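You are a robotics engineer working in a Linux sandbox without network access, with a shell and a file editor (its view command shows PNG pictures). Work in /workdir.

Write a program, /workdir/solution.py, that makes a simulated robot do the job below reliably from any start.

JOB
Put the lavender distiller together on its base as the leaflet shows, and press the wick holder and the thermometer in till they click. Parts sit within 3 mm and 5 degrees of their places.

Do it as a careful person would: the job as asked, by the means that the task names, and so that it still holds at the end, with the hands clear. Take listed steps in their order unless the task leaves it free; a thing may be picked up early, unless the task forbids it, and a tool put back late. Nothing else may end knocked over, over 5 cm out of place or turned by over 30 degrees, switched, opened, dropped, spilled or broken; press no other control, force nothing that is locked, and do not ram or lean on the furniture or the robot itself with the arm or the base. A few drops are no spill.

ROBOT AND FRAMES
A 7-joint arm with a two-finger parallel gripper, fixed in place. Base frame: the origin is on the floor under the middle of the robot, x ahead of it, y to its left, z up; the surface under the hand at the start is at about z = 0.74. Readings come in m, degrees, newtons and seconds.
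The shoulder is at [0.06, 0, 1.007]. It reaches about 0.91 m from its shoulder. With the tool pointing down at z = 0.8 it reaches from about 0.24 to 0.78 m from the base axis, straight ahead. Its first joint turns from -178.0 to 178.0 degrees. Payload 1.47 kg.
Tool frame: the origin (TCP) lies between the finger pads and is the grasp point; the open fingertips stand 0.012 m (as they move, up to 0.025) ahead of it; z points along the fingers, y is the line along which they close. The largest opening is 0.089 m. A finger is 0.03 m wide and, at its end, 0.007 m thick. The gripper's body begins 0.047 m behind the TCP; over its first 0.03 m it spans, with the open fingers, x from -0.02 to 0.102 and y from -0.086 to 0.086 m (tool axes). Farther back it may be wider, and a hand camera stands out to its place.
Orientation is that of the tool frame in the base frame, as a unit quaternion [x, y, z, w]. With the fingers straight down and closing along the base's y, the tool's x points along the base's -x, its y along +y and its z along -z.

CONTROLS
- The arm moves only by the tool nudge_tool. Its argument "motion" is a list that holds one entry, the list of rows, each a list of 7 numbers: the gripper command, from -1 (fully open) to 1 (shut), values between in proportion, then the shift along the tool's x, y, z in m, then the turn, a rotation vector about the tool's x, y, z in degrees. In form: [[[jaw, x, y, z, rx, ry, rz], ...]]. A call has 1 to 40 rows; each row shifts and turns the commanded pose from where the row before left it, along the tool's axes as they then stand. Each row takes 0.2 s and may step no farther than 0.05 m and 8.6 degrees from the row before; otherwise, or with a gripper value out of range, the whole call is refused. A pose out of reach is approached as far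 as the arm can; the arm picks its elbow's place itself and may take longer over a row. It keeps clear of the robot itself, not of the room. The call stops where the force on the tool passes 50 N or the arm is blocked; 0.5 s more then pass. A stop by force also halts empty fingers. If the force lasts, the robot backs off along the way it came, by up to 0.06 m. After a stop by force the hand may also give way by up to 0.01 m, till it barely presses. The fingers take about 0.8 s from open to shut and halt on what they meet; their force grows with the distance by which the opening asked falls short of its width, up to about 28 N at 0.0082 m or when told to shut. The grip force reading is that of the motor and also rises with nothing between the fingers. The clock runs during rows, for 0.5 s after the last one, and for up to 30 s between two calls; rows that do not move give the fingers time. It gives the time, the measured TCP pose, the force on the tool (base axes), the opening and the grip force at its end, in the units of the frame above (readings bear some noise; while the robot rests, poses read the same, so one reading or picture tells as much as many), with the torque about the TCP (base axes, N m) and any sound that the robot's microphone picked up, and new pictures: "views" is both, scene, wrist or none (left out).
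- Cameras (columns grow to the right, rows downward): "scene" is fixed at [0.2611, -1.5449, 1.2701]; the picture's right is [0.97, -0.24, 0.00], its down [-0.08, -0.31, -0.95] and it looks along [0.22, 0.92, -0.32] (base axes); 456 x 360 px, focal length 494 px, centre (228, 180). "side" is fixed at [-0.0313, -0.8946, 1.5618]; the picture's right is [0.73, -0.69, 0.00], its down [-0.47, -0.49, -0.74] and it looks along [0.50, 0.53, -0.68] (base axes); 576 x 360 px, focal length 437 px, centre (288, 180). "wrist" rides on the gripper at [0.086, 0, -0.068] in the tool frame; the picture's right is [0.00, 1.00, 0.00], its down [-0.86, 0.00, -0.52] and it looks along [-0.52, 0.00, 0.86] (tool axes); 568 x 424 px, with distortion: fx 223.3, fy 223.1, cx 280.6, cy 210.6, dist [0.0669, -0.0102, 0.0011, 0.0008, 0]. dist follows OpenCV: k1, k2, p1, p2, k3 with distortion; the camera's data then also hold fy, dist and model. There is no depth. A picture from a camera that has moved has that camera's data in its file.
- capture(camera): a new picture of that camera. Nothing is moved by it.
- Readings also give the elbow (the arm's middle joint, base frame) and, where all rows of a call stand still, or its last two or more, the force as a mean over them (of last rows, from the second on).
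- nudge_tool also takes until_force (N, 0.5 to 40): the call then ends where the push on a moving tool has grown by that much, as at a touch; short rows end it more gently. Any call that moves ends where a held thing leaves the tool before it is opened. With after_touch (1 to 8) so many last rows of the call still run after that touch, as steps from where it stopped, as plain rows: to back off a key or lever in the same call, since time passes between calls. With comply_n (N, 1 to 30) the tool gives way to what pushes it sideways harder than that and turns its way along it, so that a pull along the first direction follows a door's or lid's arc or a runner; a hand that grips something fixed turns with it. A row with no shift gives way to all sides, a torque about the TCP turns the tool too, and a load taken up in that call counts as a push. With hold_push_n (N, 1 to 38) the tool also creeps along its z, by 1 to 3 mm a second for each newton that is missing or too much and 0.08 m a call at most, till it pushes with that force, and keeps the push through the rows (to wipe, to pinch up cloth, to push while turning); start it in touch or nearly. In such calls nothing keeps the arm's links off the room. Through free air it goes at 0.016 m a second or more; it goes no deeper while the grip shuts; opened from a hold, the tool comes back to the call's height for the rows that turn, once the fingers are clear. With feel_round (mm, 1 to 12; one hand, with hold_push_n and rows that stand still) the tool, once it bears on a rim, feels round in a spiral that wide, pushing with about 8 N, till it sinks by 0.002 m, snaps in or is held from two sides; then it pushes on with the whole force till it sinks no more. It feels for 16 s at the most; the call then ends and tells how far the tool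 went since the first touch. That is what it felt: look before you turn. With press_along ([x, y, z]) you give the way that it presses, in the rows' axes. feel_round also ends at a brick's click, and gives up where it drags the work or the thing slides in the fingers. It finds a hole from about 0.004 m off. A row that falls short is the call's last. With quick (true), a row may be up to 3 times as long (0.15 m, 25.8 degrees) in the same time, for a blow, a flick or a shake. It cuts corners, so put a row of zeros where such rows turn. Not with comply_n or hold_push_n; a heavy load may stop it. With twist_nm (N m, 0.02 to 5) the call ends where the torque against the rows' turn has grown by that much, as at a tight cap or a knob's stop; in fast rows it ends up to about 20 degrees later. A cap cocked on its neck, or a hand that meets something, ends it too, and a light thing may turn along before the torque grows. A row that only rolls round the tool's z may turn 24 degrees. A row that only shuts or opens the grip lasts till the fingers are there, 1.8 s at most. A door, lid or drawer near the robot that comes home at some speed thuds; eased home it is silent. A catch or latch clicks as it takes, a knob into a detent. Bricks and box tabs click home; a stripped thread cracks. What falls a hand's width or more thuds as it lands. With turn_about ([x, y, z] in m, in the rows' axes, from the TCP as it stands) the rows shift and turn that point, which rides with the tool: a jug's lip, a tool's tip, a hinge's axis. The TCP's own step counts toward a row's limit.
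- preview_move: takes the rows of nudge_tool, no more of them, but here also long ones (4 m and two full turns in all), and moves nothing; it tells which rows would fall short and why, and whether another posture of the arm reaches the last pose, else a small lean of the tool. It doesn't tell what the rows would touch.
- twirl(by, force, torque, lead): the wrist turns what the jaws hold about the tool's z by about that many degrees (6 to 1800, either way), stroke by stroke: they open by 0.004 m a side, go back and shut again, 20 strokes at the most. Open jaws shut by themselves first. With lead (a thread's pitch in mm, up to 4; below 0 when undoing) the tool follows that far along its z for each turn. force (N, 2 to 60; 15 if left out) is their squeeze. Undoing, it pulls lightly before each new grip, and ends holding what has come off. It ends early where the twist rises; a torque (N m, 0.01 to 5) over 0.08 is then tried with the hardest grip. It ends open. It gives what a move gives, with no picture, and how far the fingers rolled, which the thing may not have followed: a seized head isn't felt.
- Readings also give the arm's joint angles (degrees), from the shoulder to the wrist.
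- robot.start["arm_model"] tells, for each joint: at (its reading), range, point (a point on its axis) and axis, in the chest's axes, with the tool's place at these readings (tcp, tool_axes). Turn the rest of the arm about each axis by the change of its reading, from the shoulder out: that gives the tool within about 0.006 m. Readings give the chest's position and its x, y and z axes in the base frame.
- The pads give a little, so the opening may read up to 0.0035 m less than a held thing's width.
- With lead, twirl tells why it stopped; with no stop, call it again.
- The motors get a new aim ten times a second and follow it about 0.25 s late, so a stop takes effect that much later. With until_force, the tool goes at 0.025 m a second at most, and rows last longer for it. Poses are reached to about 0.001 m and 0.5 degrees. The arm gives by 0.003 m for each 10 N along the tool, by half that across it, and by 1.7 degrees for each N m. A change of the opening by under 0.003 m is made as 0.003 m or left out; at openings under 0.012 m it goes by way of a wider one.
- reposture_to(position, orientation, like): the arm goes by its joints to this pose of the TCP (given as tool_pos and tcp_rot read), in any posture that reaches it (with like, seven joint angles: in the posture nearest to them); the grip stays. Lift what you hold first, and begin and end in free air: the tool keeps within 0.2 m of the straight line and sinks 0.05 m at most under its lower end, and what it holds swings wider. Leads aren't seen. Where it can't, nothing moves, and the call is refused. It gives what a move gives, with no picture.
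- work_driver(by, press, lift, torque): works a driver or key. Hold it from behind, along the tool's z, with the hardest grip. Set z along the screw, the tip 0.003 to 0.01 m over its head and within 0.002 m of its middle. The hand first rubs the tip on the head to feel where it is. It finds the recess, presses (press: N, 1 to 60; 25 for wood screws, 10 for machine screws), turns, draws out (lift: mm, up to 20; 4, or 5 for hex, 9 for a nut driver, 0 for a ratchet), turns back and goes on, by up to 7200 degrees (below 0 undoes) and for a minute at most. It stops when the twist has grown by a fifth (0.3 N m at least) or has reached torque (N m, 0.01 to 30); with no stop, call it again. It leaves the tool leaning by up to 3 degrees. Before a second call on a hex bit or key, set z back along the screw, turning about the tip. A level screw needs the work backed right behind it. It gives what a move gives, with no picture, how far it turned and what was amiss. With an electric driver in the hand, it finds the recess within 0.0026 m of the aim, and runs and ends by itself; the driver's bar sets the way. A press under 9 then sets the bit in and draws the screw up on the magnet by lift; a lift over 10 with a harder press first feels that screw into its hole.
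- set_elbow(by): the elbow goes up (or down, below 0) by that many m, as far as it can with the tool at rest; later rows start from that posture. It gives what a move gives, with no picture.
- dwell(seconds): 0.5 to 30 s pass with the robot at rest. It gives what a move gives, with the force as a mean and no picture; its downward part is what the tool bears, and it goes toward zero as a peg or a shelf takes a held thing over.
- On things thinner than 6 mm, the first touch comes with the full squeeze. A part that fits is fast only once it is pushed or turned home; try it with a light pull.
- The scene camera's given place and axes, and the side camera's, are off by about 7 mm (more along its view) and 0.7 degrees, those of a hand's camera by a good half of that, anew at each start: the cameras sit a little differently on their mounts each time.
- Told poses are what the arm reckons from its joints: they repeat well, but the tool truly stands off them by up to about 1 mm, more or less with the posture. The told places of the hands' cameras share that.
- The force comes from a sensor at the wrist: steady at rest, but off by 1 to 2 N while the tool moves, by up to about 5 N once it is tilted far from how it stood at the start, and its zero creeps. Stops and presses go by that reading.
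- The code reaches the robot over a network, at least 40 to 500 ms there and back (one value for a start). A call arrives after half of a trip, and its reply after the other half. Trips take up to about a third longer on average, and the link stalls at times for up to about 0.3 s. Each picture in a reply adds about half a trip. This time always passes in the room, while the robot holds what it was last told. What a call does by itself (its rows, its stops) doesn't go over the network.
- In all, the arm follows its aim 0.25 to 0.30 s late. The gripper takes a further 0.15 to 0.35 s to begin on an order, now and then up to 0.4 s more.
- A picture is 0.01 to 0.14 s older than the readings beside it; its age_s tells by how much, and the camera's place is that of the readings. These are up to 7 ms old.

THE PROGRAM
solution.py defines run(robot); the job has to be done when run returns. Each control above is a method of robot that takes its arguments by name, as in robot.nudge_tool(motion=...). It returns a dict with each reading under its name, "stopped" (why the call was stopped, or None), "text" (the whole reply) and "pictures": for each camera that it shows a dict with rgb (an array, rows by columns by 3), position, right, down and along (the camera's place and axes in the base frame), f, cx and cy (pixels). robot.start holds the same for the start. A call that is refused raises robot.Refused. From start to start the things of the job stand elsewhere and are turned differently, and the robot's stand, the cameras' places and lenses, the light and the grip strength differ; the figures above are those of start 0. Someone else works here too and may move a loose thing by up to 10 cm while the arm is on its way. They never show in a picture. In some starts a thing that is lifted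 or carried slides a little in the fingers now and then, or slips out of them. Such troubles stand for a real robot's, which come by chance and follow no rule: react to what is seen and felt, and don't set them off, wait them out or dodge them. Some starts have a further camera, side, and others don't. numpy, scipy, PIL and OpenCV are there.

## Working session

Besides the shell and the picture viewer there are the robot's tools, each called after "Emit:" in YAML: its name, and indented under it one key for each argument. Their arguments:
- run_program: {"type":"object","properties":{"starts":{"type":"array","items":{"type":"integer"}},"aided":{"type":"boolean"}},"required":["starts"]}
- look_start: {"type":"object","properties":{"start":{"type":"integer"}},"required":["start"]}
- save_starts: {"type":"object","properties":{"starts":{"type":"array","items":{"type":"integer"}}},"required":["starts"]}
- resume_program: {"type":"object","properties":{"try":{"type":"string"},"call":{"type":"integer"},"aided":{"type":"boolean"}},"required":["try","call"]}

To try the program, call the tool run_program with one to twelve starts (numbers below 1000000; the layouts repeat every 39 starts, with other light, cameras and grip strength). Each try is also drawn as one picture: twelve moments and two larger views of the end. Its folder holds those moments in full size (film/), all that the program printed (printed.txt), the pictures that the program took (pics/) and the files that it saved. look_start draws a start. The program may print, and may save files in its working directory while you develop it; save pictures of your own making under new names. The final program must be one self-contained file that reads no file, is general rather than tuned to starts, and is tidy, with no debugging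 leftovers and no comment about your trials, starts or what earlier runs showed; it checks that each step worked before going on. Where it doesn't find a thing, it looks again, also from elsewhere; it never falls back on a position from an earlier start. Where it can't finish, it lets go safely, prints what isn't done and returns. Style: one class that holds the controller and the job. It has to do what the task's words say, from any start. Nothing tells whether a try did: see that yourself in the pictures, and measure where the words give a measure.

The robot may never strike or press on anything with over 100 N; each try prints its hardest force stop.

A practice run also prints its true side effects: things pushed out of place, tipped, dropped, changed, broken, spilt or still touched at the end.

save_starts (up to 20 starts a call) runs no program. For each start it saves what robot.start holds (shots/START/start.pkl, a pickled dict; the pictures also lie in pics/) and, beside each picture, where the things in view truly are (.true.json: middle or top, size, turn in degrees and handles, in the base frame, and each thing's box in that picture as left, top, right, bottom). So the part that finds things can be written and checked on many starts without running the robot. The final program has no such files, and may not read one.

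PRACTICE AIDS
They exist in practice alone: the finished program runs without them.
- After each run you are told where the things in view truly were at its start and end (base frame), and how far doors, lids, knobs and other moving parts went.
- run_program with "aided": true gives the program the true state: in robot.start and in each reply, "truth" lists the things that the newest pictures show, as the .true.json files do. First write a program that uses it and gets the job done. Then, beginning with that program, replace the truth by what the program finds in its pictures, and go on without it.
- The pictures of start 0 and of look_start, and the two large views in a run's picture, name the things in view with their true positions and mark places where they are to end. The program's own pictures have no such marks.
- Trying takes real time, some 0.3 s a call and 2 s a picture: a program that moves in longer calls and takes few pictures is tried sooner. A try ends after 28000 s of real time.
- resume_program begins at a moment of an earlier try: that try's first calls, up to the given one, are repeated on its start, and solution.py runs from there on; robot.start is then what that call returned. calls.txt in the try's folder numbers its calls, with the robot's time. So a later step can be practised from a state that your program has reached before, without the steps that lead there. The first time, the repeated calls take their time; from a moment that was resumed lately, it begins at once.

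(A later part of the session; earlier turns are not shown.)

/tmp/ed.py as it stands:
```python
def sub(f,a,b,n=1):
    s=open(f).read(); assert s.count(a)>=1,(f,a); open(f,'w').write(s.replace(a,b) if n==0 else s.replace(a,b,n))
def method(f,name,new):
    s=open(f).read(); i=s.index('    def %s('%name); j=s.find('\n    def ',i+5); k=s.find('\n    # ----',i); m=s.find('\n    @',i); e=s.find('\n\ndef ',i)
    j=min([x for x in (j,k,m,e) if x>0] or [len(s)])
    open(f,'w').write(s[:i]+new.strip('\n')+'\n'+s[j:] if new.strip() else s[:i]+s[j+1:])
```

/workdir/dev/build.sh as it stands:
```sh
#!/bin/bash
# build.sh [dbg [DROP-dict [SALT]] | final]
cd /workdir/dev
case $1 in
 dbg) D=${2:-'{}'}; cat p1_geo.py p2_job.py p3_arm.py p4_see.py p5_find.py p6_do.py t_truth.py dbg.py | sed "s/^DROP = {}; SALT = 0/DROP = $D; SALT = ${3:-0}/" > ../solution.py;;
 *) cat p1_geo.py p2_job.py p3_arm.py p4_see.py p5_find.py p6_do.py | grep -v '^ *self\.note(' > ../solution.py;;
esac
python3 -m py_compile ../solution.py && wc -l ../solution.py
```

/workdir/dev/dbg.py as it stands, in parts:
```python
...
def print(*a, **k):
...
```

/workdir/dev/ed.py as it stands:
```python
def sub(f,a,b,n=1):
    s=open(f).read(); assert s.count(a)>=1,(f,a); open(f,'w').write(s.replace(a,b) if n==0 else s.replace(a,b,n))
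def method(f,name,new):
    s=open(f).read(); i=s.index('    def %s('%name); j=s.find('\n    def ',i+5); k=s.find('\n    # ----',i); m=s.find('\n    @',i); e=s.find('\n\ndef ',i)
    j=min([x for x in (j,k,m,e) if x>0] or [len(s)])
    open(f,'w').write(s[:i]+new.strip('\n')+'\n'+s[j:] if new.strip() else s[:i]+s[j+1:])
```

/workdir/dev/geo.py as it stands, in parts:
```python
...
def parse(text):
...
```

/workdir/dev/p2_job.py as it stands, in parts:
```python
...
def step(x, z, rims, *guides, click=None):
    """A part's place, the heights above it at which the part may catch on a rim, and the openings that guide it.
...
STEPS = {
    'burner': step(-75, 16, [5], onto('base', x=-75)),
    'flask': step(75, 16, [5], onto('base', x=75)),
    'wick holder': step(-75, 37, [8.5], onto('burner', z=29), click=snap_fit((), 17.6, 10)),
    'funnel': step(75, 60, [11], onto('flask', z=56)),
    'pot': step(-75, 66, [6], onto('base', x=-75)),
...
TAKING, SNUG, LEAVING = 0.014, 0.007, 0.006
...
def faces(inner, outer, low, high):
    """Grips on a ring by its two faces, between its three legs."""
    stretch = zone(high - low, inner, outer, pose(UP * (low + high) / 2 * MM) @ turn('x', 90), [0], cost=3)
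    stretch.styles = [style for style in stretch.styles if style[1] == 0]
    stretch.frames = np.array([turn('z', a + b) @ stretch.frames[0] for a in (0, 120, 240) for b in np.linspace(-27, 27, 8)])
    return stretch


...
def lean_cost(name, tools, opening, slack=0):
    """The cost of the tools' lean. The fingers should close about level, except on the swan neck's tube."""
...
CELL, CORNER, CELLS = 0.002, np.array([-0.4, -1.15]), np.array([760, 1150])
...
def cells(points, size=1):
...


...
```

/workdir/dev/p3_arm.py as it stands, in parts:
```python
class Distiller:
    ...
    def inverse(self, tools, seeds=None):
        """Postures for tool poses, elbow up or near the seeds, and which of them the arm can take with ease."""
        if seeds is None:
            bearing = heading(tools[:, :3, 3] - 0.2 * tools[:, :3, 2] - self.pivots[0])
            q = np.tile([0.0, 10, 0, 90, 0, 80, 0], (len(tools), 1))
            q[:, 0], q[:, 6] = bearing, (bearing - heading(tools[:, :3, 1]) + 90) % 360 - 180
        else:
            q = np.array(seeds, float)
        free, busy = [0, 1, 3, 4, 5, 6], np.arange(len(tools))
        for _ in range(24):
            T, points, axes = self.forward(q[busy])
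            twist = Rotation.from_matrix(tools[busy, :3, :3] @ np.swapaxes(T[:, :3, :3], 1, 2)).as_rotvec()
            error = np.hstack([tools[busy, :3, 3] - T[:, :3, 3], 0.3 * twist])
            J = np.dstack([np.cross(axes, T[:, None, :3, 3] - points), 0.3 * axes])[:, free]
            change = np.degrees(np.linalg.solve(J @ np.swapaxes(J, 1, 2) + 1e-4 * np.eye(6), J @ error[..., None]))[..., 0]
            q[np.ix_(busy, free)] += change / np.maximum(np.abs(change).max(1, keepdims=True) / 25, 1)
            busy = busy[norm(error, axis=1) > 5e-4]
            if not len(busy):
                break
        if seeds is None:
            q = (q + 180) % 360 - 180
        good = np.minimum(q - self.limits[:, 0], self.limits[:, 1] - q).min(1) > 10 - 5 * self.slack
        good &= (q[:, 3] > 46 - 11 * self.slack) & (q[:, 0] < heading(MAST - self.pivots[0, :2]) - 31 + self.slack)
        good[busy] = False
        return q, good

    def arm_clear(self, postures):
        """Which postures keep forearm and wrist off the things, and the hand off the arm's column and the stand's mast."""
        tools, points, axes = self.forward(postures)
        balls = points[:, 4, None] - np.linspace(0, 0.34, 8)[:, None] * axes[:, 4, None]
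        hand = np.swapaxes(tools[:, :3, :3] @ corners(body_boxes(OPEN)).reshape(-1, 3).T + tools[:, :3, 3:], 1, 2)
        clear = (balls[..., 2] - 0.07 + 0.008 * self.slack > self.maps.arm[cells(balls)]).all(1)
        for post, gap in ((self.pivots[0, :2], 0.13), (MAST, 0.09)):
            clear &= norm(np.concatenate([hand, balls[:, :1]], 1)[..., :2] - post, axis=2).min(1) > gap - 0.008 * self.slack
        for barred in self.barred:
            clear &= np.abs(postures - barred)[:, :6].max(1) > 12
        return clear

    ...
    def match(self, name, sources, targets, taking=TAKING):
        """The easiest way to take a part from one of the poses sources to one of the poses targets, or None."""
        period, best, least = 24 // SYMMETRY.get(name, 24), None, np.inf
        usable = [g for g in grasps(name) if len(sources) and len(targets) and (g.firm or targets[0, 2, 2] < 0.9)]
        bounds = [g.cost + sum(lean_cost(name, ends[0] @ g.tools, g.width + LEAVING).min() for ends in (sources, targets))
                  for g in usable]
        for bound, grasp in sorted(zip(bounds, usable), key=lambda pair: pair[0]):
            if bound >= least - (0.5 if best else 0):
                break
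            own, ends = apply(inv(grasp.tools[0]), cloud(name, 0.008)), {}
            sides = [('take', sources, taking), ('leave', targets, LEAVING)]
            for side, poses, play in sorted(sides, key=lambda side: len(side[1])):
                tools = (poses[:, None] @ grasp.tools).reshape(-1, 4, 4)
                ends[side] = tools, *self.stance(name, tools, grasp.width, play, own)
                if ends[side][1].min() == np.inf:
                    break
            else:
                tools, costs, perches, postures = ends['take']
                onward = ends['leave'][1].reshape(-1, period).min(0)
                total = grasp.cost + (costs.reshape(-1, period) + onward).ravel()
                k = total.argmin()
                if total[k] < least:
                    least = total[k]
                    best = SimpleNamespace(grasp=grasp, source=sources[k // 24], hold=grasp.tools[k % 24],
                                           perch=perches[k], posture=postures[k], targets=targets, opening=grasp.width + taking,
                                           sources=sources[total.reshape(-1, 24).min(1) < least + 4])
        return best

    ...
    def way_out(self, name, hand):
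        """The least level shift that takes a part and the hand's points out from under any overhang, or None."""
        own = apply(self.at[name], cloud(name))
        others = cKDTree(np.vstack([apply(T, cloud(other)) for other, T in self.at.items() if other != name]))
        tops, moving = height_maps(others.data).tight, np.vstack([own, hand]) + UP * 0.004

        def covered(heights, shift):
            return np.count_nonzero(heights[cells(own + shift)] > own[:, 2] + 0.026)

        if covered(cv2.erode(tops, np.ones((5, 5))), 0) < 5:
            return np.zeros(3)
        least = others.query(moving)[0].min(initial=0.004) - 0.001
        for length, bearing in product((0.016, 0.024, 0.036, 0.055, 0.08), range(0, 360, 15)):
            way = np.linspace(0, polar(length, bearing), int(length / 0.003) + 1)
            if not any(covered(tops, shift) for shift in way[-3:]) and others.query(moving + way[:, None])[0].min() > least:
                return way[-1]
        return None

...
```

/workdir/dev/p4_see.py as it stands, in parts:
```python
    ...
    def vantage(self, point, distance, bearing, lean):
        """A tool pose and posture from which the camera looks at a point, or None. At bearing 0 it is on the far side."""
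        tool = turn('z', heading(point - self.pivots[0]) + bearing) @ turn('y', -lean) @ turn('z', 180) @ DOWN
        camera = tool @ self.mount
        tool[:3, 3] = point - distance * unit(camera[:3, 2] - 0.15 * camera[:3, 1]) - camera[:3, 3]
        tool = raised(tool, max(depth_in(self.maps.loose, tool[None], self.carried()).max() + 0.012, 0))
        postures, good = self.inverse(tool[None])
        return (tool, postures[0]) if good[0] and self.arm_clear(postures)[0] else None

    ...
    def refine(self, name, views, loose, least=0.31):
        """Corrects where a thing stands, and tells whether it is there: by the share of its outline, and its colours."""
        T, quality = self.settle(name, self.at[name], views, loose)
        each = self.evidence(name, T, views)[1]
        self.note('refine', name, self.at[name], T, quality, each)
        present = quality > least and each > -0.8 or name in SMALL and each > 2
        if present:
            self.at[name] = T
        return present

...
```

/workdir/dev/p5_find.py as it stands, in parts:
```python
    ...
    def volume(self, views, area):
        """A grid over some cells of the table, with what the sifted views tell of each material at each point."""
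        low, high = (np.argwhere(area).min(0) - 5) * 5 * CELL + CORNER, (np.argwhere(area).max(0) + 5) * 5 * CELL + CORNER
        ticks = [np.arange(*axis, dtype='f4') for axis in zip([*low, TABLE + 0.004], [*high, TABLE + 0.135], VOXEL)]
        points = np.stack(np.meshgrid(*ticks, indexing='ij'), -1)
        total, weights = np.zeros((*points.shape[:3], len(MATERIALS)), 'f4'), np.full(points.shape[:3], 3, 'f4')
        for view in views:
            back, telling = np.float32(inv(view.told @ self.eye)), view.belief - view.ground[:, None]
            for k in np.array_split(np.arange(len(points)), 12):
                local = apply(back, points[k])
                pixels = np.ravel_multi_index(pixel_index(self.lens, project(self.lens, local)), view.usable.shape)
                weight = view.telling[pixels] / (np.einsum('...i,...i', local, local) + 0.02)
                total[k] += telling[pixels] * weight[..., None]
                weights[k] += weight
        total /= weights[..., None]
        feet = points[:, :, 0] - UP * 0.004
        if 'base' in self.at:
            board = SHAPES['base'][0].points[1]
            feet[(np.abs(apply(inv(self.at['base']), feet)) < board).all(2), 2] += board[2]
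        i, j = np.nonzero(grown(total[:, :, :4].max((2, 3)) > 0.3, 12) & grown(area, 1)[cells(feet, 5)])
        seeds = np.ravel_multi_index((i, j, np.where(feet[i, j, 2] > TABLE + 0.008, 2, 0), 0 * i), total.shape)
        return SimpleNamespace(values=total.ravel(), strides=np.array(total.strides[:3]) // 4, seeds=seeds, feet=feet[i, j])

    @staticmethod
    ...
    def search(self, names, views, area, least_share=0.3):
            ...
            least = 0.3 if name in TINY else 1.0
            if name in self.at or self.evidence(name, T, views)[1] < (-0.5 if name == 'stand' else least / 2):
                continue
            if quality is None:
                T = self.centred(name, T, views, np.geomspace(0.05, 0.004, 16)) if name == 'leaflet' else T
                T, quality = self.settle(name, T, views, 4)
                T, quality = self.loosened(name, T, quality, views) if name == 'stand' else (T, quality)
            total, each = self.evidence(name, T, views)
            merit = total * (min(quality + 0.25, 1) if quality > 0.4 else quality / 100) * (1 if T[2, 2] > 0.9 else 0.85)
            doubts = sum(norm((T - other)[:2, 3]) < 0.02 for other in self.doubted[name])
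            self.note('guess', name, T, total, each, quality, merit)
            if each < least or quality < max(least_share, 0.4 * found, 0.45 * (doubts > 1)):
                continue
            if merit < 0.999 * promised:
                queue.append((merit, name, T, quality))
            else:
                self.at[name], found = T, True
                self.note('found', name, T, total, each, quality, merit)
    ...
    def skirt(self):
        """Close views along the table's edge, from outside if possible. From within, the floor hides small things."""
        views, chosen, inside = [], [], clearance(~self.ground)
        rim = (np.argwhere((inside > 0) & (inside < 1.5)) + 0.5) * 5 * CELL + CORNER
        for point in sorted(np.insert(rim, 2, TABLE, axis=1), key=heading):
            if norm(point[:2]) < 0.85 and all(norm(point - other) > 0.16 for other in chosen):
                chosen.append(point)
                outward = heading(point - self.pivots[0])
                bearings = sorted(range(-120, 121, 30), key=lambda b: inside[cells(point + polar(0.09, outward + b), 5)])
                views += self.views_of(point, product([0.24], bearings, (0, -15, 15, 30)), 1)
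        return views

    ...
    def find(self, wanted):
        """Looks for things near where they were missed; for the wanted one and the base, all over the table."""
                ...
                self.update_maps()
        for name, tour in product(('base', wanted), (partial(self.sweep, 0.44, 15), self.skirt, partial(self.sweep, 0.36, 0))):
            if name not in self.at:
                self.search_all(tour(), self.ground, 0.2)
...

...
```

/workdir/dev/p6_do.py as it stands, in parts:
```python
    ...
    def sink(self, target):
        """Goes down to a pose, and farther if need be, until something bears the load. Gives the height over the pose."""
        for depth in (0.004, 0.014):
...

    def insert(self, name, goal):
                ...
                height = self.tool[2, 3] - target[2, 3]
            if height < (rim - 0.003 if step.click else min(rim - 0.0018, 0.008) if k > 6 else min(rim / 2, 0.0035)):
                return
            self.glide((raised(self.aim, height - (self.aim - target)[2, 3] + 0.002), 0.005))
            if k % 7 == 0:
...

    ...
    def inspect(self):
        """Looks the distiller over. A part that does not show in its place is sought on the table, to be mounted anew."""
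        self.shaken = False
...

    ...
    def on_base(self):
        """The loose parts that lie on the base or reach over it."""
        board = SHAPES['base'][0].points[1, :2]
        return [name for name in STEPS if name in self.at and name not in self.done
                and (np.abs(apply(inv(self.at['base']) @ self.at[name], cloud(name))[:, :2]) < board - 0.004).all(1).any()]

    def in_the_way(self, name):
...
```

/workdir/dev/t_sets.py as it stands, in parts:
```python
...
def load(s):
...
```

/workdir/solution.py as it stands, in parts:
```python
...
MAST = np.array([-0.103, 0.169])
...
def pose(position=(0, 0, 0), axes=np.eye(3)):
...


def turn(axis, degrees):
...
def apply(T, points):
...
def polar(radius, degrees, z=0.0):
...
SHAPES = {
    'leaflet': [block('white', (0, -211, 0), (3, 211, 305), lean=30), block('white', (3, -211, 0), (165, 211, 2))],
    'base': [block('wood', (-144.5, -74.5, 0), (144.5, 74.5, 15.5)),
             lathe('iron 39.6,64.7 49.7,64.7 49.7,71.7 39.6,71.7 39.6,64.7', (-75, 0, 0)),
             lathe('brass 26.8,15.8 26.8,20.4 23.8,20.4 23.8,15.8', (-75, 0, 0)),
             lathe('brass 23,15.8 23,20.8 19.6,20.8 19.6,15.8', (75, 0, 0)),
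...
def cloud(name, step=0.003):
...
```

```bash
cd /workdir/dev; cp -r /workdir/dev /tmp/dev_backup_ctx9; cat > e2.py <<'EOF'
exec(open('ed.py').read())
sub('p2_job.py', """    stretch.frames = np.array([turn('z', a + b) @ stretch.frames[0] for a in (0, 120, 240) for b in np.linspace(-27, 27, 8)])
""", """    stretch.frames = np.array([turn('z', a + b) @ stretch.frames[0]
                               for a in (0, 120, 240) for b in np.linspace(-27, 27, 8)])
""")
sub('p3_arm.py', """            change = np.degrees(np.linalg.solve(J @ np.swapaxes(J, 1, 2) + 1e-4 * np.eye(6), J @ error[..., None]))[..., 0]
""", """            normal = J @ np.swapaxes(J, 1, 2) + 1e-4 * np.eye(6)
            change = np.degrees(np.linalg.solve(normal, J @ error[..., None]))[..., 0]
""")
sub('p3_arm.py', '''"""Which postures keep forearm and wrist off the things, and the hand off the arm's column and the stand's mast."""''',
 '''"""Which postures keep forearm and wrist off the things, and the hand off the robot's column and mast."""''')
sub('p3_arm.py', """        for post, gap in ((self.pivots[0, :2], 0.13), (MAST, 0.09)):
            clear &= norm(np.concatenate([hand, balls[:, :1]], 1)[..., :2] - post, axis=2).min(1) > gap - 0.008 * self.slack
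""", """        shadow = np.concatenate([hand, balls[:, :1]], 1)[..., :2]
        for post, gap in ((self.pivots[0, :2], 0.13), (MAST, 0.09)):
            clear &= norm(shadow - post, axis=2).min(1) > gap - 0.008 * self.slack
""")
sub('p3_arm.py', """        bounds = [g.cost + sum(lean_cost(name, ends[0] @ g.tools, g.width + LEAVING).min() for ends in (sources, targets))
                  for g in usable]
""", """        bounds = [g.cost + sum(lean_cost(name, ends[0] @ g.tools, g.width + LEAVING).min()
                               for ends in (sources, targets)) for g in usable]
""")
sub('p3_arm.py', """                                           perch=perches[k], posture=postures[k], targets=targets, opening=grasp.width + taking,
                                           sources=sources[total.reshape(-1, 24).min(1) < least + 4])
""", """                                           perch=perches[k], posture=postures[k], opening=grasp.width + taking,
                                           sources=sources[total.reshape(-1, 24).min(1) < least + 4], targets=targets)
""")
sub('p3_arm.py', """            if not any(covered(tops, shift) for shift in way[-3:]) and others.query(moving + way[:, None])[0].min() > least:
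""", """            out = not any(covered(tops, shift) for shift in way[-3:])
            if out and others.query(moving + way[:, None])[0].min() > least:
""")
sub('p4_see.py', '''"""A tool pose and posture from which the camera looks at a point, or None. At bearing 0 it is on the far side."""''',
 '''"""A tool pose and posture for looking at a point, or None. At bearing 0 the camera is on the far side."""''')
sub('p4_see.py', '''"""Corrects where a thing stands, and tells whether it is there: by the share of its outline, and its colours."""''',
 '''"""Corrects where a thing stands, and tells whether its outline and its colours show it to be there."""''')
sub('p5_find.py', """        low, high = (np.argwhere(area).min(0) - 5) * 5 * CELL + CORNER, (np.argwhere(area).max(0) + 5) * 5 * CELL + CORNER
""", """        covered = np.argwhere(area)
        low, high = (covered.min(0) - 5) * 5 * CELL + CORNER, (covered.max(0) + 5) * 5 * CELL + CORNER
""")
sub('p5_find.py', """        return SimpleNamespace(values=total.ravel(), strides=np.array(total.strides[:3]) // 4, seeds=seeds, feet=feet[i, j])
""", """        return SimpleNamespace(values=total.ravel(), strides=np.array(total.strides[:3]) // total.itemsize,
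                               seeds=seeds, feet=feet[i, j])
""")
sub('p5_find.py', """            merit = total * (min(quality + 0.25, 1) if quality > 0.4 else quality / 100) * (1 if T[2, 2] > 0.9 else 0.85)
""", """            trust = min(quality + 0.25, 1) if quality > 0.4 else quality / 100
            merit = total * trust * (1 if T[2, 2] > 0.9 else 0.85)
""")
sub('p5_find.py', """                bearings = sorted(range(-120, 121, 30), key=lambda b: inside[cells(point + polar(0.09, outward + b), 5)])
""", """                bearings = sorted(range(-120, 121, 30),
                                  key=lambda bearing: inside[cells(point + polar(0.09, outward + bearing), 5)])
""")
sub('p5_find.py', """        for name, tour in product(('base', wanted), (partial(self.sweep, 0.44, 15), self.skirt, partial(self.sweep, 0.36, 0))):
""", """        tours = partial(self.sweep, 0.44, 15), self.skirt, partial(self.sweep, 0.36, 0)
        for name, tour in product(('base', wanted), tours):
""")
sub('p6_do.py', '''"""Goes down to a pose, and farther if need be, until something bears the load. Gives the height over the pose."""''',
 '''"""Goes down to a pose, or past it, until something bears the load. Gives the height over the pose."""''')
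sub('p6_do.py', """            if height < (rim - 0.003 if step.click else min(rim - 0.0018, 0.008) if k > 6 else min(rim / 2, 0.0035)):
                return
""", """            seated = min(rim - 0.0018, 0.008) if k > 6 else min(rim / 2, 0.0035)
            if height < (rim - 0.003 if step.click else seated):
                return
""")
sub('p6_do.py', '''"""Looks the distiller over. A part that does not show in its place is sought on the table, to be mounted anew."""''',
 '''"""Looks the distiller over. A part that is not in its place is sought on the table, to be mounted anew."""''')
sub('p6_do.py', """        board = SHAPES['base'][0].points[1, :2]
        return [name for name in STEPS if name in self.at and name not in self.done
                and (np.abs(apply(inv(self.at['base']) @ self.at[name], cloud(name))[:, :2]) < board - 0.004).all(1).any()]
""", """        board, back = SHAPES['base'][0].points[1, :2] - 0.004, inv(self.at['base'])
        return [name for name in STEPS if name in self.at and name not in self.done
                and (np.abs(apply(back @ self.at[name], cloud(name))[:, :2]) < board).all(1).any()]
""")
EOF
python3 e2.py; ./build.sh final; awk 'length > 120 {print FILENAME": "FNR": "length": "$0}' ../solution.py; grep -n "note\|truth\|open(" ../solution.py
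```

```text
1817 ../solution.py
../solution.py: 1527: 121:         """The easiest of the poses targets, or of their like, to take the load to, and the pose and posture above it."""
```

```bash
cd /workdir/dev; cat > e3.py <<'EOF'
exec(open('ed.py').read())
sub('p6_do.py', '''"""The easiest of the poses targets, or of their like, to take the load to, and the pose and posture above it."""''',
 '''"""The easiest of the poses targets, or of their like, for the load, and the pose and posture above it."""''')
EOF
python3 e3.py; ./build.sh final
cat > t_lint.py <<'EOF'
import ast,collections
src=open('/workdir/solution.py').read(); t=ast.parse(src)
loads=collections.Counter(n.id for n in ast.walk(t) if isinstance(n,ast.Name) and isinstance(n.ctx,ast.Load))
attrs=collections.Counter(n.attr for n in ast.walk(t) if isinstance(n,ast.Attribute) and isinstance(n.ctx,ast.Load))
for n in t.body:
    if isinstance(n,(ast.FunctionDef,ast.ClassDef)) and not loads[n.name]: print('unused',n.name)
    if isinstance(n,ast.Assign):
        for x in ast.walk(n):
            if isinstance(x,ast.Name) and isinstance(x.ctx,ast.Store) and not loads[x.id]: print('unused const',x.id)
    if isinstance(n,(ast.Import,ast.ImportFrom)):
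        for a in n.names:
            if not loads[a.asname or a.name]: print('unused import',a.name)
for n in ast.walk(t):
    if isinstance(n,ast.ClassDef):
        for m in n.body:
            if isinstance(m,ast.FunctionDef) and not attrs[m.name] and m.name!='__init__': print('unused method',m.name)
    if isinstance(n,ast.Attribute) and isinstance(n.ctx,ast.Store) and not attrs[n.attr]: print('unused attr',n.attr,n.lineno)
    if isinstance(n,ast.Call) and getattr(n.func,'id','')=='SimpleNamespace':
        for k in n.keywords:
            if not attrs[k.arg]: print('unused field',k.arg,n.lineno)
    if isinstance(n,ast.FunctionDef):
        L={x.id for x in ast.walk(n) if isinstance(x,ast.Name) and isinstance(x.ctx,ast.Load)}
        S={x.id for x in ast.walk(n) if isinstance(x,ast.Name) and isinstance(x.ctx,ast.Store)}|{a.arg for a in n.args.args}
        for s in S-L-{'_','self'}: print('unused local',n.name,s)
EOF
python3 t_lint.py; cat dbg.py | head -70
```

```text
1817 ../solution.py
unused run


# ======================= development wrapper =======================
import pickle, time, os, traceback
np.set_printoptions(precision=1, suppress=True, linewidth=200)
DROP = {}; SALT = 0
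class Tap:
    def __init__(s, robot):
        s.r = robot; s.start = robot.start; s.Refused = robot.Refused; s.n = 0; s.log = []; s.truth = {}; s.pics = 0; s.notes = []
        s.see(robot.start)
    def see(s, r):
        for t in r.get('truth') or []: s.truth[t['name']] = t
    def __getattr__(s, name):
        def f(**kw):
            t = time.time()
            try: r = getattr(s.r, name)(**kw)
            except s.Refused as e:
                s.log.append((name, kw, str(e))); raise
            s.n += 1; s.see(r); s.pics += name == 'capture'
            s.log.append((name, kw, r))
            with open('trace.txt', 'a') as o:
                o.write('%d %s t=%.1f real=%.1f p=%s w=%s F=%s q=%s %s %s\n' % (s.n, name, r.get('time', 0), time.time() - t, r.get('tool_pos'), r.get('gripper_width'), r.get('ft_force'), r.get('joint angles'), kw.get('until_force', ''), (r.get('stopped') or '')[:90] + ' ' + str(r.get('heard', ''))))
            return r
        return f
def diff(A, B):
    return (B - A)[:3, 3] * 1e3, Rotation.from_matrix(B[:3, :3] @ A[:3, :3].T).as_rotvec(degrees=True)
_print = print
def print(*a, **k):
    if 'file' in k or not DROP or str(a[0]).startswith(('LOST', 'Not', 'The d', 'calls')): _print(*a, **k)
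    if 'file' not in k:
        with open('notes.txt', 'a') as o: _print('##', *a, file=o)
class Dev(Distiller):
    drops = ()
    def note(s, what, name, *a):
        s.robot.notes.append((s.robot.n, what, name, a if what in ('load', 'placed') else None, dict(s.at) if what in ('load','plan','placed') else None))
        tr = true_poses(s.robot.truth.values()).get(name); out = [s.robot.n, what, name]
        if what == 'refine':
            out += ['moved', *diff(a[0], a[1]), 'q %.2f e %.1f' % (a[2], a[3])]
            if tr is not None: out += ['vs truth', (apply(a[1], middle(name)) - apply(tr, middle(name))) * 1e3]
        elif what == 'load':
            out += ['moved', diff(a[0], a[1])[0], 'q %.2f' % a[2], 'alt', *diff(a[0], a[3]), 'q %.2f' % a[4], 'SLID' if a[4] > a[2] + (.03 if name in ('stand','bucket','swan neck') else .12) else '']
            if tr is not None: out += ['vs truth', (apply(s.tool @ a[1], middle(name)) - apply(tr, middle(name))) * 1e3 @ s.tool[:3, :3], 'tilt %.1f/%.1f' % (angle((s.tool @ a[1])[:3, 2], UP), angle(tr[:3, 2], UP))]
        elif what == 'inspect': out += ['e %.1f q %.2f' % (a[0], a[1][1]), (a[1][0] - s.at[name])[:3, 3] * 1e3, a[2]]
        elif what == 'place': out += ['q %.2f e %.1f' % a[1:3], *diff(a[3], a[0])]
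        elif what == 'swung': out += [*diff(a[0], a[1]), 'q %.2f -> %.2f' % a[2:4]]
        elif what == 'width': out += ['%.1f of %.1f' % (a[0] * 1e3, a[1] * 1e3)]
        elif what == 'sink': out += [a[0] * 1e3, a[1], a[2]]
        elif what == 'press': out += [a[0], a[1] * 1e3, a[2], 'z %.4f' % a[3], a[4], 'true z', [t['foot_top_z'] for t in s.robot.truth.values() if t['name'] in ('wick holder', 'thermometer')]]
        elif what == 'guess' or what == 'found' and s.robot.n < 30: return
        elif what == 'found':
            out += ['%.0f e %.1f q %.2f' % a[1:4]]
            out += ['at', a[0][:2, 3] * 1e3, 'tilt %d' % angle(a[0][:3, 2], UP)]
            if tr is not None: out += ['vs truth', (apply(a[0], middle(name)) - apply(tr, middle(name))) * 1e3, 'tilt %d' % angle(tr[:3, 2], UP)]
        elif what == 'identify':
            f = sorted(a[0], key=lambda f: -f[0]); other = [g for g in f if angle(g[1][:3, 2], f[0][1][:3, 2]) > 20][:2]
            out += ['%.2f tilt %d off %d;' % (g[0], angle(g[1][:3, 2], UP), angle(g[1][:3, 2], tr[:3, 2]) if tr is not None else -1) for g in f[:1] + other]
        elif what == 'placed':
            out += ['free', (apply(a[1], middle(name)) - apply(a[0], middle(name))) * 1e3, 'tilt %.1f q %.2f' % (angle(a[1][:3, 2], UP), a[2])]
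            if tr is not None: out += ['true', (inv(s.at['base']) @ tr)[:3, 3] * 1e3, 'tilt', angle(tr[:3, 2], UP).round(), 'seen', (inv(s.at['base']) @ s.at[name])[:3, 3] * 1e3]
        elif what == 'plan':
            m = a[0]; out += [m.final, 'cost %.1f lean %d' % (m.grasp.cost, angle(m.perch[:3, 2], -UP)), m.posture.round()]
        else: out += list(a)
        with open('notes.txt', 'a') as o: print(*out, file=o)
    tries = None; count = None; table_mode = False; picked = False
    def advance(s, name):
        if s.tries is None:
            s.tries = dict.fromkeys(STEPS, 0); s.rng = np.random.default_rng(int(abs(s.robot.start['tool_pos'][0]) * 1e4) + SALT)
            s.drops = {n for n in STEPS if s.rng.random() < DROP.get(n, DROP.get('*', 0))}
        try: Distiller.advance(s, name)
        except Trouble as e:
```

```bash
cd /workdir; ls runs/024_start60 | head -30
```

```text
calls.txt
film
film.png
log.pkl
notes.pkl
notes.txt
pics
printed.txt
solution.py
trace.txt
```

Emit:
run_program:
  starts: [118,139,152,155,124,129,144,136,141,123]

```text
start 118: the program ran to its end; ended at 913 s after 509 calls; force stops 0; side effects: none; picture: runs/025_start118/film.png
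truly, at the start (base frame, m): distiller base middle [0.501, 0.48, 0.776], turned 44.0 degrees; spirit burner middle [0.255, 0.488, 0.754], turned -60.0 degrees; oil flask middle [0.453, 0.123, 0.768], turned 54.0 degrees; small funnel middle [0.543, 0.161, 0.755], turned 167.0 degrees; cooler stand middle [0.768, 0.234, 0.791], turned -76.0 degrees; copper pot middle [0.37, 0.621, 0.782], turned -130.0 degrees; sieve plate middle [0.24, 0.766, 0.75], turned -85.0 degrees; copper column middle [0.291, 0.241, 0.776], turned -147.0 degrees; lavender basket middle [0.2, 0.349, 0.768], turned 20.0 degrees; onion helmet middle [0.148, 0.536, 0.775], turned -73.0 degrees; cooling bucket middle [0.602, 0.267, 0.779], turned -130.0 degrees; copper worm middle [0.354, 0.392, 0.766], turned 136.0 degrees; bucket lid middle [0.653, 0.079, 0.751], turned -41.0 degrees; swan neck middle [0.573, -0.014, 0.8], turned -45.0 degrees; wick holder middle [0.329, 0.457, 0.749], turned 148.0 degrees; thermometer middle [0.403, 0.205, 0.776], turned -45.0 degrees
truly, at the end (base frame, m): distiller base middle [0.501, 0.481, 0.776], turned 44.0 degrees; spirit burner middle [0.446, 0.429, 0.77], turned -55.0 degrees; oil flask middle [0.554, 0.534, 0.784], turned 83.0 degrees; small funnel middle [0.554, 0.534, 0.815], turned -158.0 degrees; cooler stand middle [0.554, 0.532, 0.807], turned -76.0 degrees; copper pot middle [0.446, 0.428, 0.848], turned -146.0 degrees; sieve plate middle [0.447, 0.429, 0.889], turned -116.0 degrees; copper column middle [0.447, 0.429, 0.918], turned -148.0 degrees; lavender basket middle [0.446, 0.428, 0.934], turned -86.0 degrees; onion helmet middle [0.447, 0.428, 0.98], turned -104.0 degrees; cooling bucket middle [0.553, 0.533, 0.891], turned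 -72.0 degrees; copper worm middle [0.553, 0.533, 0.896], turned 148.0 degrees; bucket lid middle [0.553, 0.533, 0.935], turned -11.0 degrees; swan neck middle [0.5, 0.48, 0.994], turned 44.0 degrees; thermometer middle [0.517, 0.497, 1.046], turned -31.0 degrees; leaflet middle [0.895, 0.4, 0.873], turned -42.0 degrees
the burner moved
the worm turned in the fingers
the worm cannot be set down as it is held
The distiller is assembled.

start 139: the program ran to its end; ended at 1094 s after 642 calls; force stops 0; side effects: none; picture: runs/025_start139/film.png
truly, at the start (base frame, m): distiller base middle [0.653, -0.122, 0.776], turned 2.0 degrees; spirit burner middle [0.325, -0.276, 0.754], turned 42.0 degrees; oil flask middle [0.381, -0.601, 0.768], turned -61.0 degrees; small funnel middle [0.388, 0.069, 0.755], turned -120.0 degrees; cooler stand middle [0.619, -0.309, 0.791], turned 113.0 degrees; copper pot middle [0.706, 0.053, 0.782], turned -70.0 degrees; sieve plate middle [0.338, 0.177, 0.75], turned -73.0 degrees; copper column middle [0.547, 0.248, 0.776], turned 91.0 degrees; lavender basket middle [0.527, 0.07, 0.768], turned -71.0 degrees; onion helmet middle [0.52, 0.371, 0.775], turned 125.0 degrees; cooling bucket middle [0.426, -0.266, 0.779], turned 17.0 degrees; copper worm middle [0.473, -0.063, 0.767], turned -82.0 degrees; bucket lid middle [0.505, -0.539, 0.751], turned 36.0 degrees; swan neck middle [0.345, -0.465, 0.8], turned -90.0 degrees; wick holder middle [0.332, 0.26, 0.749], turned -179.0 degrees; thermometer middle [0.38, -0.19, 0.776], turned -90.0 degrees
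truly, at the end (base frame, m): distiller base middle [0.653, -0.122, 0.776], turned 2.0 degrees; spirit burner middle [0.578, -0.124, 0.77], turned 55.0 degrees; oil flask middle [0.728, -0.119, 0.784], turned -15.0 degrees; small funnel middle [0.728, -0.12, 0.815], turned -163.0 degrees; cooler stand middle [0.727, -0.12, 0.807], turned 122.0 degrees; copper pot middle [0.578, -0.124, 0.848], turned -84.0 degrees; sieve plate middle [0.578, -0.124, 0.889], turned -116.0 degrees; copper column middle [0.578, -0.124, 0.918], turned 47.0 degrees; lavender basket middle [0.578, -0.124, 0.934], turned -113.0 degrees; onion helmet middle [0.578, -0.124, 0.98], turned 66.0 degrees; cooling bucket middle [0.727, -0.121, 0.891], turned 94.0 degrees; copper worm middle [0.727, -0.121, 0.896], turned -84.0 degrees; bucket lid middle [0.727, -0.121, 0.935], turned 66.0 degrees; swan neck middle [0.653, -0.123, 0.994], turned 1.0 degrees; wick holder middle [0.578, -0.124, 0.789], turned 73.0 degrees; thermometer middle [0.678, -0.122, 1.046], turned -73.0 degrees
the worm turned in the fingers
the worm does not go in
the worm cannot be set down as it is held
The distiller is assembled.

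start 152: the program ran to its end; ended at 929 s after 480 calls; force stops 0; side effects: none; picture: runs/025_start152/film.png
truly, at the start (base frame, m): distiller base middle [0.559, 0.276, 0.776], turned -45.0 degrees; spirit burner middle [0.445, 0.461, 0.754], turned -36.0 degrees; oil flask middle [0.374, 0.132, 0.768], turned -107.0 degrees; small funnel middle [0.569, 0.014, 0.755], turned -168.0 degrees; cooler stand middle [0.852, 0.071, 0.791], turned 40.0 degrees; copper pot middle [0.39, 0.559, 0.782], turned 123.0 degrees; sieve plate middle [0.21, 0.333, 0.75], turned 46.0 degrees; copper column middle [0.642, 0.38, 0.776], turned 20.0 degrees; lavender basket middle [0.293, 0.281, 0.768], turned 140.0 degrees; onion helmet middle [0.185, 0.466, 0.775], turned 12.0 degrees; cooling bucket middle [0.659, 0.066, 0.779], turned 55.0 degrees; copper worm middle [0.494, 0.243, 0.782], turned 115.0 degrees; bucket lid middle [0.78, -0.047, 0.751], turned -71.0 degrees; swan neck middle [0.679, -0.12, 0.8], turned -45.0 degrees; wick holder middle [0.359, 0.352, 0.749], turned -139.0 degrees; thermometer middle [0.509, 0.099, 0.776], turned -45.0 degrees
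truly, at the end (base frame, m): distiller base middle [0.559, 0.276, 0.776], turned -45.0 degrees; spirit burner middle [0.506, 0.33, 0.77], turned -35.0 degrees; oil flask middle [0.611, 0.223, 0.784], turned -125.0 degrees; small funnel middle [0.611, 0.224, 0.815], turned -145.0 degrees; cooler stand middle [0.611, 0.223, 0.807], turned 75.0 degrees; copper pot middle [0.505, 0.33, 0.848], turned 93.0 degrees; sieve plate middle [0.506, 0.329, 0.889], turned -104.0 degrees; copper column middle [0.505, 0.33, 0.918], turned 19.0 degrees; lavender basket middle [0.506, 0.331, 0.934], turned -129.0 degrees; onion helmet middle [0.505, 0.33, 0.98], turned -33.0 degrees; cooling bucket middle [0.612, 0.224, 0.891], turned 72.0 degrees; copper worm middle [0.612, 0.224, 0.896], turned 141.0 degrees; bucket lid middle [0.612, 0.224, 0.935], turned -42.0 degrees; swan neck middle [0.559, 0.278, 0.994], turned -45.0 degrees; thermometer middle [0.576, 0.26, 1.046], turned -29.0 degrees
the flask moved
The distiller is assembled.

start 155: the program ran to its end; ended at 892 s after 436 calls; force stops 0; side effects: none; picture: runs/025_start155/film.png
truly, at the start (base frame, m): distiller base middle [0.494, 0.42, 0.776], turned -38.0 degrees; spirit burner middle [0.218, 0.407, 0.754], turned 143.0 degrees; oil flask middle [0.415, 0.132, 0.768], turned 162.0 degrees; small funnel middle [0.342, 0.326, 0.751], turned -56.0 degrees; cooler stand middle [0.715, 0.199, 0.791], turned -119.0 degrees; copper pot middle [0.286, 0.637, 0.782], turned 136.0 degrees; sieve plate middle [0.191, 0.317, 0.75], turned 11.0 degrees; copper column middle [0.12, 0.441, 0.776], turned -147.0 degrees; lavender basket middle [0.144, 0.598, 0.768], turned 28.0 degrees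; onion helmet middle [0.191, 0.762, 0.775], turned -137.0 degrees; cooling bucket middle [0.534, 0.157, 0.779], turned -42.0 degrees; copper worm middle [0.261, 0.483, 0.797], turned 130.0 degrees; bucket lid middle [0.75, 0.043, 0.751], turned 147.0 degrees; swan neck middle [0.573, -0.014, 0.8], turned -45.0 degrees; wick holder middle [0.031, 0.508, 0.749], turned -94.0 degrees; thermometer middle [0.403, 0.205, 0.776], turned -45.0 degrees
truly, at the end (base frame, m): distiller base middle [0.494, 0.421, 0.776], turned -38.0 degrees; spirit burner middle [0.435, 0.468, 0.77], turned 113.0 degrees; oil flask middle [0.553, 0.374, 0.784], turned -176.0 degrees; small funnel middle [0.553, 0.374, 0.815], turned -151.0 degrees; cooler stand middle [0.553, 0.374, 0.807], turned -158.0 degrees; copper pot middle [0.436, 0.467, 0.848], turned 112.0 degrees; sieve plate middle [0.436, 0.467, 0.889], turned -28.0 degrees; copper column middle [0.436, 0.466, 0.918], turned -165.0 degrees; lavender basket middle [0.436, 0.467, 0.934], turned -10.0 degrees; onion helmet middle [0.436, 0.466, 0.98], turned -159.0 degrees; cooling bucket middle [0.554, 0.373, 0.891], turned -20.0 degrees; copper worm middle [0.554, 0.373, 0.896], turned 123.0 degrees; bucket lid middle [0.554, 0.373, 0.935], turned -178.0 degrees; swan neck middle [0.496, 0.419, 0.994], turned -38.0 degrees; wick holder middle [0.435, 0.468, 0.789], turned 100.0 degrees; thermometer middle [0.515, 0.403, 1.046], turned -38.0 degrees
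the burner slipped out of the fingers
The distiller is assembled.

start 124: the program ran to its end; ended at 854 s after 434 calls; force stops 0; side effects: none; picture: runs/025_start124/film.png
truly, at the start (base frame, m): distiller base middle [0.563, 0.526, 0.776], turned 40.0 degrees; spirit burner middle [0.174, 0.432, 0.754], turned -135.0 degrees; oil flask middle [0.786, 0.173, 0.768], turned 126.0 degrees; small funnel middle [0.341, 0.424, 0.755], turned 144.0 degrees; cooler stand middle [0.659, 0.318, 0.791], turned 118.0 degrees; copper pot middle [0.266, 0.5, 0.782], turned -33.0 degrees; sieve plate middle [0.356, 0.232, 0.75], turned -123.0 degrees; copper column middle [0.158, 0.609, 0.776], turned 29.0 degrees; lavender basket middle [0.271, 0.346, 0.768], turned 124.0 degrees; onion helmet middle [0.321, 0.651, 0.775], turned -114.0 degrees; cooling bucket middle [0.618, 0.168, 0.779], turned -30.0 degrees; copper worm middle [0.45, 0.13, 0.797], turned -153.0 degrees; bucket lid middle [0.782, 0.031, 0.751], turned 112.0 degrees; swan neck middle [0.644, -0.014, 0.8], turned -45.0 degrees; wick holder middle [0.484, 0.347, 0.749], turned -162.0 degrees; thermometer middle [0.474, 0.205, 0.776], turned -45.0 degrees
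truly, at the end (base frame, m): distiller base middle [0.563, 0.526, 0.776], turned 40.0 degrees; spirit burner middle [0.506, 0.478, 0.77], turned -153.0 degrees; oil flask middle [0.619, 0.575, 0.784], turned 152.0 degrees; small funnel middle [0.62, 0.575, 0.815], turned 126.0 degrees; cooler stand middle [0.62, 0.575, 0.807], turned 161.0 degrees; copper pot middle [0.506, 0.477, 0.848], turned -52.0 degrees; sieve plate middle [0.506, 0.478, 0.889], turned -112.0 degrees; copper column middle [0.506, 0.477, 0.918], turned 9.0 degrees; lavender basket middle [0.507, 0.477, 0.934], turned 119.0 degrees; onion helmet middle [0.507, 0.477, 0.98], turned -148.0 degrees; cooling bucket middle [0.62, 0.575, 0.891], turned 12.0 degrees; copper worm middle [0.62, 0.575, 0.896], turned -125.0 degrees; bucket lid middle [0.62, 0.575, 0.935], turned 152.0 degrees; swan neck middle [0.563, 0.526, 0.994], turned 41.0 degrees; thermometer middle [0.582, 0.542, 1.046], turned -35.0 degrees
The distiller is assembled.

start 129: the program ran to its end; ended at 898 s after 466 calls; force stops 0; side effects: none; picture: runs/025_start129/film.png
truly, at the start (base frame, m): distiller base middle [0.566, 0.459, 0.776], turned 45.0 degrees; spirit burner middle [0.326, 0.4, 0.754], turned 128.0 degrees; oil flask middle [0.878, 0.142, 0.768], turned 7.0 degrees; small funnel middle [0.261, 0.314, 0.755], turned 8.0 degrees; cooler stand middle [0.72, 0.32, 0.791], turned 114.0 degrees; copper pot middle [0.405, 0.598, 0.782], turned -56.0 degrees; sieve plate middle [0.282, 0.531, 0.75], turned -3.0 degrees; copper column middle [0.374, 0.457, 0.776], turned 121.0 degrees; lavender basket middle [0.163, 0.568, 0.768], turned 123.0 degrees; onion helmet middle [0.343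, 0.736, 0.775], turned 174.0 degrees; cooling bucket middle [0.613, 0.165, 0.779], turned -125.0 degrees; copper worm middle [0.477, 0.128, 0.797], turned -26.0 degrees; bucket lid middle [0.745, 0.056, 0.751], turned 116.0 degrees; swan neck middle [0.644, -0.014, 0.8], turned -45.0 degrees; wick holder middle [0.252, 0.463, 0.749], turned 22.0 degrees; thermometer middle [0.474, 0.205, 0.776], turned -45.0 degrees
truly, at the end (base frame, m): distiller base middle [0.567, 0.459, 0.776], turned 45.0 degrees; spirit burner middle [0.513, 0.405, 0.77], turned 127.0 degrees; oil flask middle [0.62, 0.511, 0.784], turned 26.0 degrees; small funnel middle [0.62, 0.512, 0.815], turned -7.0 degrees; cooler stand middle [0.62, 0.512, 0.807], turned 165.0 degrees; copper pot middle [0.513, 0.407, 0.848], turned -71.0 degrees; sieve plate middle [0.513, 0.407, 0.889], turned -33.0 degrees; copper column middle [0.513, 0.407, 0.918], turned 121.0 degrees; lavender basket middle [0.513, 0.408, 0.934], turned 94.0 degrees; onion helmet middle [0.513, 0.408, 0.98], turned 145.0 degrees; cooling bucket middle [0.62, 0.511, 0.891], turned -81.0 degrees; copper worm middle [0.619, 0.512, 0.896], turned 13.0 degrees; bucket lid middle [0.62, 0.512, 0.935], turned 162.0 degrees; swan neck middle [0.566, 0.46, 0.994], turned 44.0 degrees; wick holder middle [0.513, 0.405, 0.789], turned 26.0 degrees; thermometer middle [0.584, 0.477, 1.046], turned -31.0 degrees
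the flask does not go in
The distiller is assembled.

start 144: the program ran to its end; ended at 765 s after 439 calls; force stops 0; side effects: none; picture: runs/025_start144/film.png
truly, at the start (base frame, m): distiller base middle [0.439, 0.356, 0.776], turned -43.0 degrees; spirit burner middle [0.187, 0.545, 0.754], turned -149.0 degrees; oil flask middle [0.297, 0.212, 0.768], turned -157.0 degrees; small funnel middle [0.478, 0.615, 0.755], turned 35.0 degrees; cooler stand middle [0.653, 0.197, 0.791], turned -148.0 degrees; copper pot middle [0.283, 0.597, 0.782], turned -43.0 degrees; sieve plate middle [0.194, 0.371, 0.75], turned 11.0 degrees; copper column middle [0.086, 0.67, 0.776], turned 158.0 degrees; lavender basket middle [0.032, 0.568, 0.768], turned -64.0 degrees; onion helmet middle [0.111, 0.492, 0.775], turned 139.0 degrees; cooling bucket middle [0.533, 0.134, 0.779], turned -40.0 degrees; copper worm middle [0.538, 0.465, 0.797], turned -29.0 degrees; bucket lid middle [0.77, 0.08, 0.751], turned 143.0 degrees; swan neck middle [0.573, -0.014, 0.8], turned -45.0 degrees; wick holder middle [0.18, 0.444, 0.749], turned -145.0 degrees; thermometer middle [0.403, 0.205, 0.776], turned -45.0 degrees
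truly, at the end (base frame, m): distiller base middle [0.439, 0.356, 0.776], turned -43.0 degrees; spirit burner middle [0.384, 0.406, 0.77], turned -177.0 degrees; oil flask middle [0.494, 0.305, 0.784], turned -170.0 degrees; small funnel middle [0.494, 0.306, 0.815], turned 9.0 degrees; cooler stand middle [0.494, 0.305, 0.807], turned -163.0 degrees; copper pot middle [0.384, 0.407, 0.848], turned -71.0 degrees; sieve plate middle [0.384, 0.408, 0.889], turned 153.0 degrees; copper column middle [0.384, 0.407, 0.918], turned 115.0 degrees; lavender basket middle [0.384, 0.408, 0.934], turned -106.0 degrees; onion helmet middle [0.385, 0.408, 0.98], turned 97.0 degrees; cooling bucket middle [0.494, 0.306, 0.891], turned -7.0 degrees; copper worm middle [0.494, 0.307, 0.896], turned -28.0 degrees; bucket lid middle [0.495, 0.306, 0.935], turned -170.0 degrees; swan neck middle [0.44, 0.357, 0.994], turned -43.0 degrees; wick holder middle [0.384, 0.406, 0.789], turned 92.0 degrees; thermometer middle [0.458, 0.34, 1.046], turned 2.0 degrees
The distiller is assembled.

start 136: the program ran to its end; ended at 837 s after 438 calls; force stops 0; side effects: none; picture: runs/025_start136/film.png
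truly, at the start (base frame, m): distiller base middle [0.625, 0.4, 0.776], turned 42.0 degrees; spirit burner middle [0.53, 0.496, 0.754], turned -174.0 degrees; oil flask middle [0.53, 0.068, 0.768], turned -98.0 degrees; small funnel middle [0.329, 0.258, 0.755], turned 57.0 degrees; cooler stand middle [0.719, 0.241, 0.791], turned -21.0 degrees; copper pot middle [0.401, 0.515, 0.782], turned -46.0 degrees; sieve plate middle [0.301, 0.684, 0.75], turned -166.0 degrees; copper column middle [0.345, 0.409, 0.776], turned 146.0 degrees; lavender basket middle [0.204, 0.424, 0.768], turned 19.0 degrees; onion helmet middle [0.257, 0.563, 0.775], turned -58.0 degrees; cooling bucket middle [0.594, 0.131, 0.779], turned 44.0 degrees; copper worm middle [0.279, 0.329, 0.797], turned -23.0 degrees; bucket lid middle [0.825, 0.135, 0.751], turned -66.0 degrees; swan neck middle [0.679, -0.049, 0.8], turned -45.0 degrees; wick holder middle [0.577, 0.01, 0.749], turned -85.0 degrees; thermometer middle [0.509, 0.17, 0.776], turned -45.0 degrees
truly, at the end (base frame, m): distiller base middle [0.625, 0.4, 0.776], turned 42.0 degrees; spirit burner middle [0.569, 0.348, 0.77], turned -151.0 degrees; oil flask middle [0.68, 0.45, 0.784], turned -71.0 degrees; small funnel middle [0.681, 0.45, 0.815], turned 29.0 degrees; cooler stand middle [0.68, 0.45, 0.807], turned 43.0 degrees; copper pot middle [0.57, 0.349, 0.848], turned -78.0 degrees; sieve plate middle [0.571, 0.349, 0.889], turned 147.0 degrees; copper column middle [0.57, 0.348, 0.918], turned 114.0 degrees; lavender basket middle [0.571, 0.348, 0.934], turned -14.0 degrees; onion helmet middle [0.57, 0.348, 0.98], turned -105.0 degrees; cooling bucket middle [0.679, 0.45, 0.891], turned 42.0 degrees; copper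 worm middle [0.678, 0.45, 0.896], turned -27.0 degrees; bucket lid middle [0.679, 0.45, 0.935], turned -38.0 degrees; swan neck middle [0.624, 0.399, 0.994], turned 43.0 degrees; wick holder middle [0.569, 0.348, 0.789], turned -114.0 degrees; thermometer middle [0.642, 0.415, 1.046], turned -16.0 degrees
the burner moved
the wick holder slipped out of the fingers
The distiller is assembled.

start 141: the program ran to its end; ended at 728 s after 427 calls; force stops 0; side effects: none; picture: runs/025_start141/film.png
truly, at the start (base frame, m): distiller base middle [0.501, 0.378, 0.776], turned -26.0 degrees; spirit burner middle [0.198, 0.316, 0.754], turned 144.0 degrees; oil flask middle [0.488, 0.118, 0.768], turned 0.0 degrees; small funnel middle [0.403, 0.107, 0.755], turned -63.0 degrees; cooler stand middle [0.72, 0.255, 0.791], turned -26.0 degrees; copper pot middle [0.447, 0.685, 0.782], turned 34.0 degrees; sieve plate middle [0.061, 0.59, 0.75], turned -88.0 degrees; copper column middle [0.173, 0.503, 0.776], turned -45.0 degrees; lavender basket middle [0.303, 0.518, 0.768], turned -165.0 degrees; onion helmet middle [0.208, 0.71, 0.775], turned -96.0 degrees; cooling bucket middle [0.631, 0.15, 0.779], turned 99.0 degrees; copper worm middle [0.229, 0.408, 0.797], turned 129.0 degrees; bucket lid middle [0.818, 0.144, 0.751], turned 36.0 degrees; swan neck middle [0.573, -0.014, 0.8], turned -45.0 degrees; wick holder middle [0.248, 0.346, 0.749], turned 69.0 degrees; thermometer middle [0.403, 0.205, 0.776], turned -45.0 degrees
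truly, at the end (base frame, m): distiller base middle [0.501, 0.378, 0.776], turned -26.0 degrees; spirit burner middle [0.434, 0.41, 0.77], turned 163.0 degrees; oil flask middle [0.569, 0.345, 0.784], turned 19.0 degrees; small funnel middle [0.569, 0.345, 0.815], turned -44.0 degrees; cooler stand middle [0.569, 0.346, 0.807], turned -26.0 degrees; copper pot middle [0.435, 0.411, 0.848], turned 22.0 degrees; sieve plate middle [0.436, 0.412, 0.889], turned -130.0 degrees; copper column middle [0.436, 0.411, 0.918], turned -72.0 degrees; lavender basket middle [0.436, 0.412, 0.934], turned -162.0 degrees; onion helmet middle [0.436, 0.411, 0.98], turned -122.0 degrees; cooling bucket middle [0.57, 0.345, 0.891], turned 133.0 degrees; copper worm middle [0.571, 0.345, 0.896], turned 125.0 degrees; bucket lid middle [0.57, 0.345, 0.935], turned 56.0 degrees; swan neck middle [0.504, 0.378, 0.994], turned -26.0 degrees; thermometer middle [0.526, 0.367, 1.046], turned -42.0 degrees
The distiller is assembled.

start 123: the program ran to its end; ended at 744 s after 426 calls; force stops 0; side effects: none; picture: runs/025_start123/film.png
truly, at the start (base frame, m): distiller base middle [0.505, 0.286, 0.776], turned -48.0 degrees; spirit burner middle [0.213, 0.453, 0.754], turned -6.0 degrees; oil flask middle [0.478, 0.058, 0.768], turned 155.0 degrees; small funnel middle [0.355, 0.134, 0.755], turned -92.0 degrees; cooler stand middle [0.742, 0.121, 0.791], turned 137.0 degrees; copper pot middle [0.464, 0.587, 0.782], turned 47.0 degrees; sieve plate middle [0.284, 0.218, 0.75], turned 79.0 degrees; copper column middle [0.263, 0.381, 0.776], turned -2.0 degrees; lavender basket middle [0.326, 0.476, 0.768], turned -165.0 degrees; onion helmet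 middle [0.365, 0.68, 0.775], turned 63.0 degrees; cooling bucket middle [0.625, 0.055, 0.779], turned 90.0 degrees; copper worm middle [0.568, 0.411, 0.797], turned 62.0 degrees; bucket lid middle [0.866, -0.024, 0.751], turned -100.0 degrees; swan neck middle [0.644, -0.085, 0.8], turned -45.0 degrees; wick holder middle [0.279, 0.518, 0.749], turned -135.0 degrees; thermometer middle [0.474, 0.134, 0.776], turned -45.0 degrees
truly, at the end (base frame, m): distiller base middle [0.505, 0.286, 0.776], turned -48.0 degrees; spirit burner middle [0.454, 0.34, 0.77], turned -25.0 degrees; oil flask middle [0.556, 0.23, 0.784], turned 169.0 degrees; small funnel middle [0.556, 0.229, 0.815], turned -86.0 degrees; cooler stand middle [0.556, 0.231, 0.807], turned 72.0 degrees; copper pot middle [0.454, 0.341, 0.848], turned 30.0 degrees; sieve plate middle [0.453, 0.341, 0.889], turned -179.0 degrees; copper column middle [0.455, 0.34, 0.918], turned -19.0 degrees; lavender basket middle [0.455, 0.34, 0.934], turned 177.0 degrees; onion helmet middle [0.455, 0.34, 0.98], turned 46.0 degrees; cooling bucket middle [0.555, 0.23, 0.891], turned 102.0 degrees; copper worm middle [0.556, 0.23, 0.896], turned 54.0 degrees; bucket lid middle [0.556, 0.23, 0.935], turned -76.0 degrees; swan neck middle [0.506, 0.285, 0.994], turned -47.0 degrees; wick holder middle [0.454, 0.34, 0.789], turned 106.0 degrees; thermometer middle [0.523, 0.266, 1.046], turned -17.0 degrees
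the burner moved
The distiller is assembled.
```

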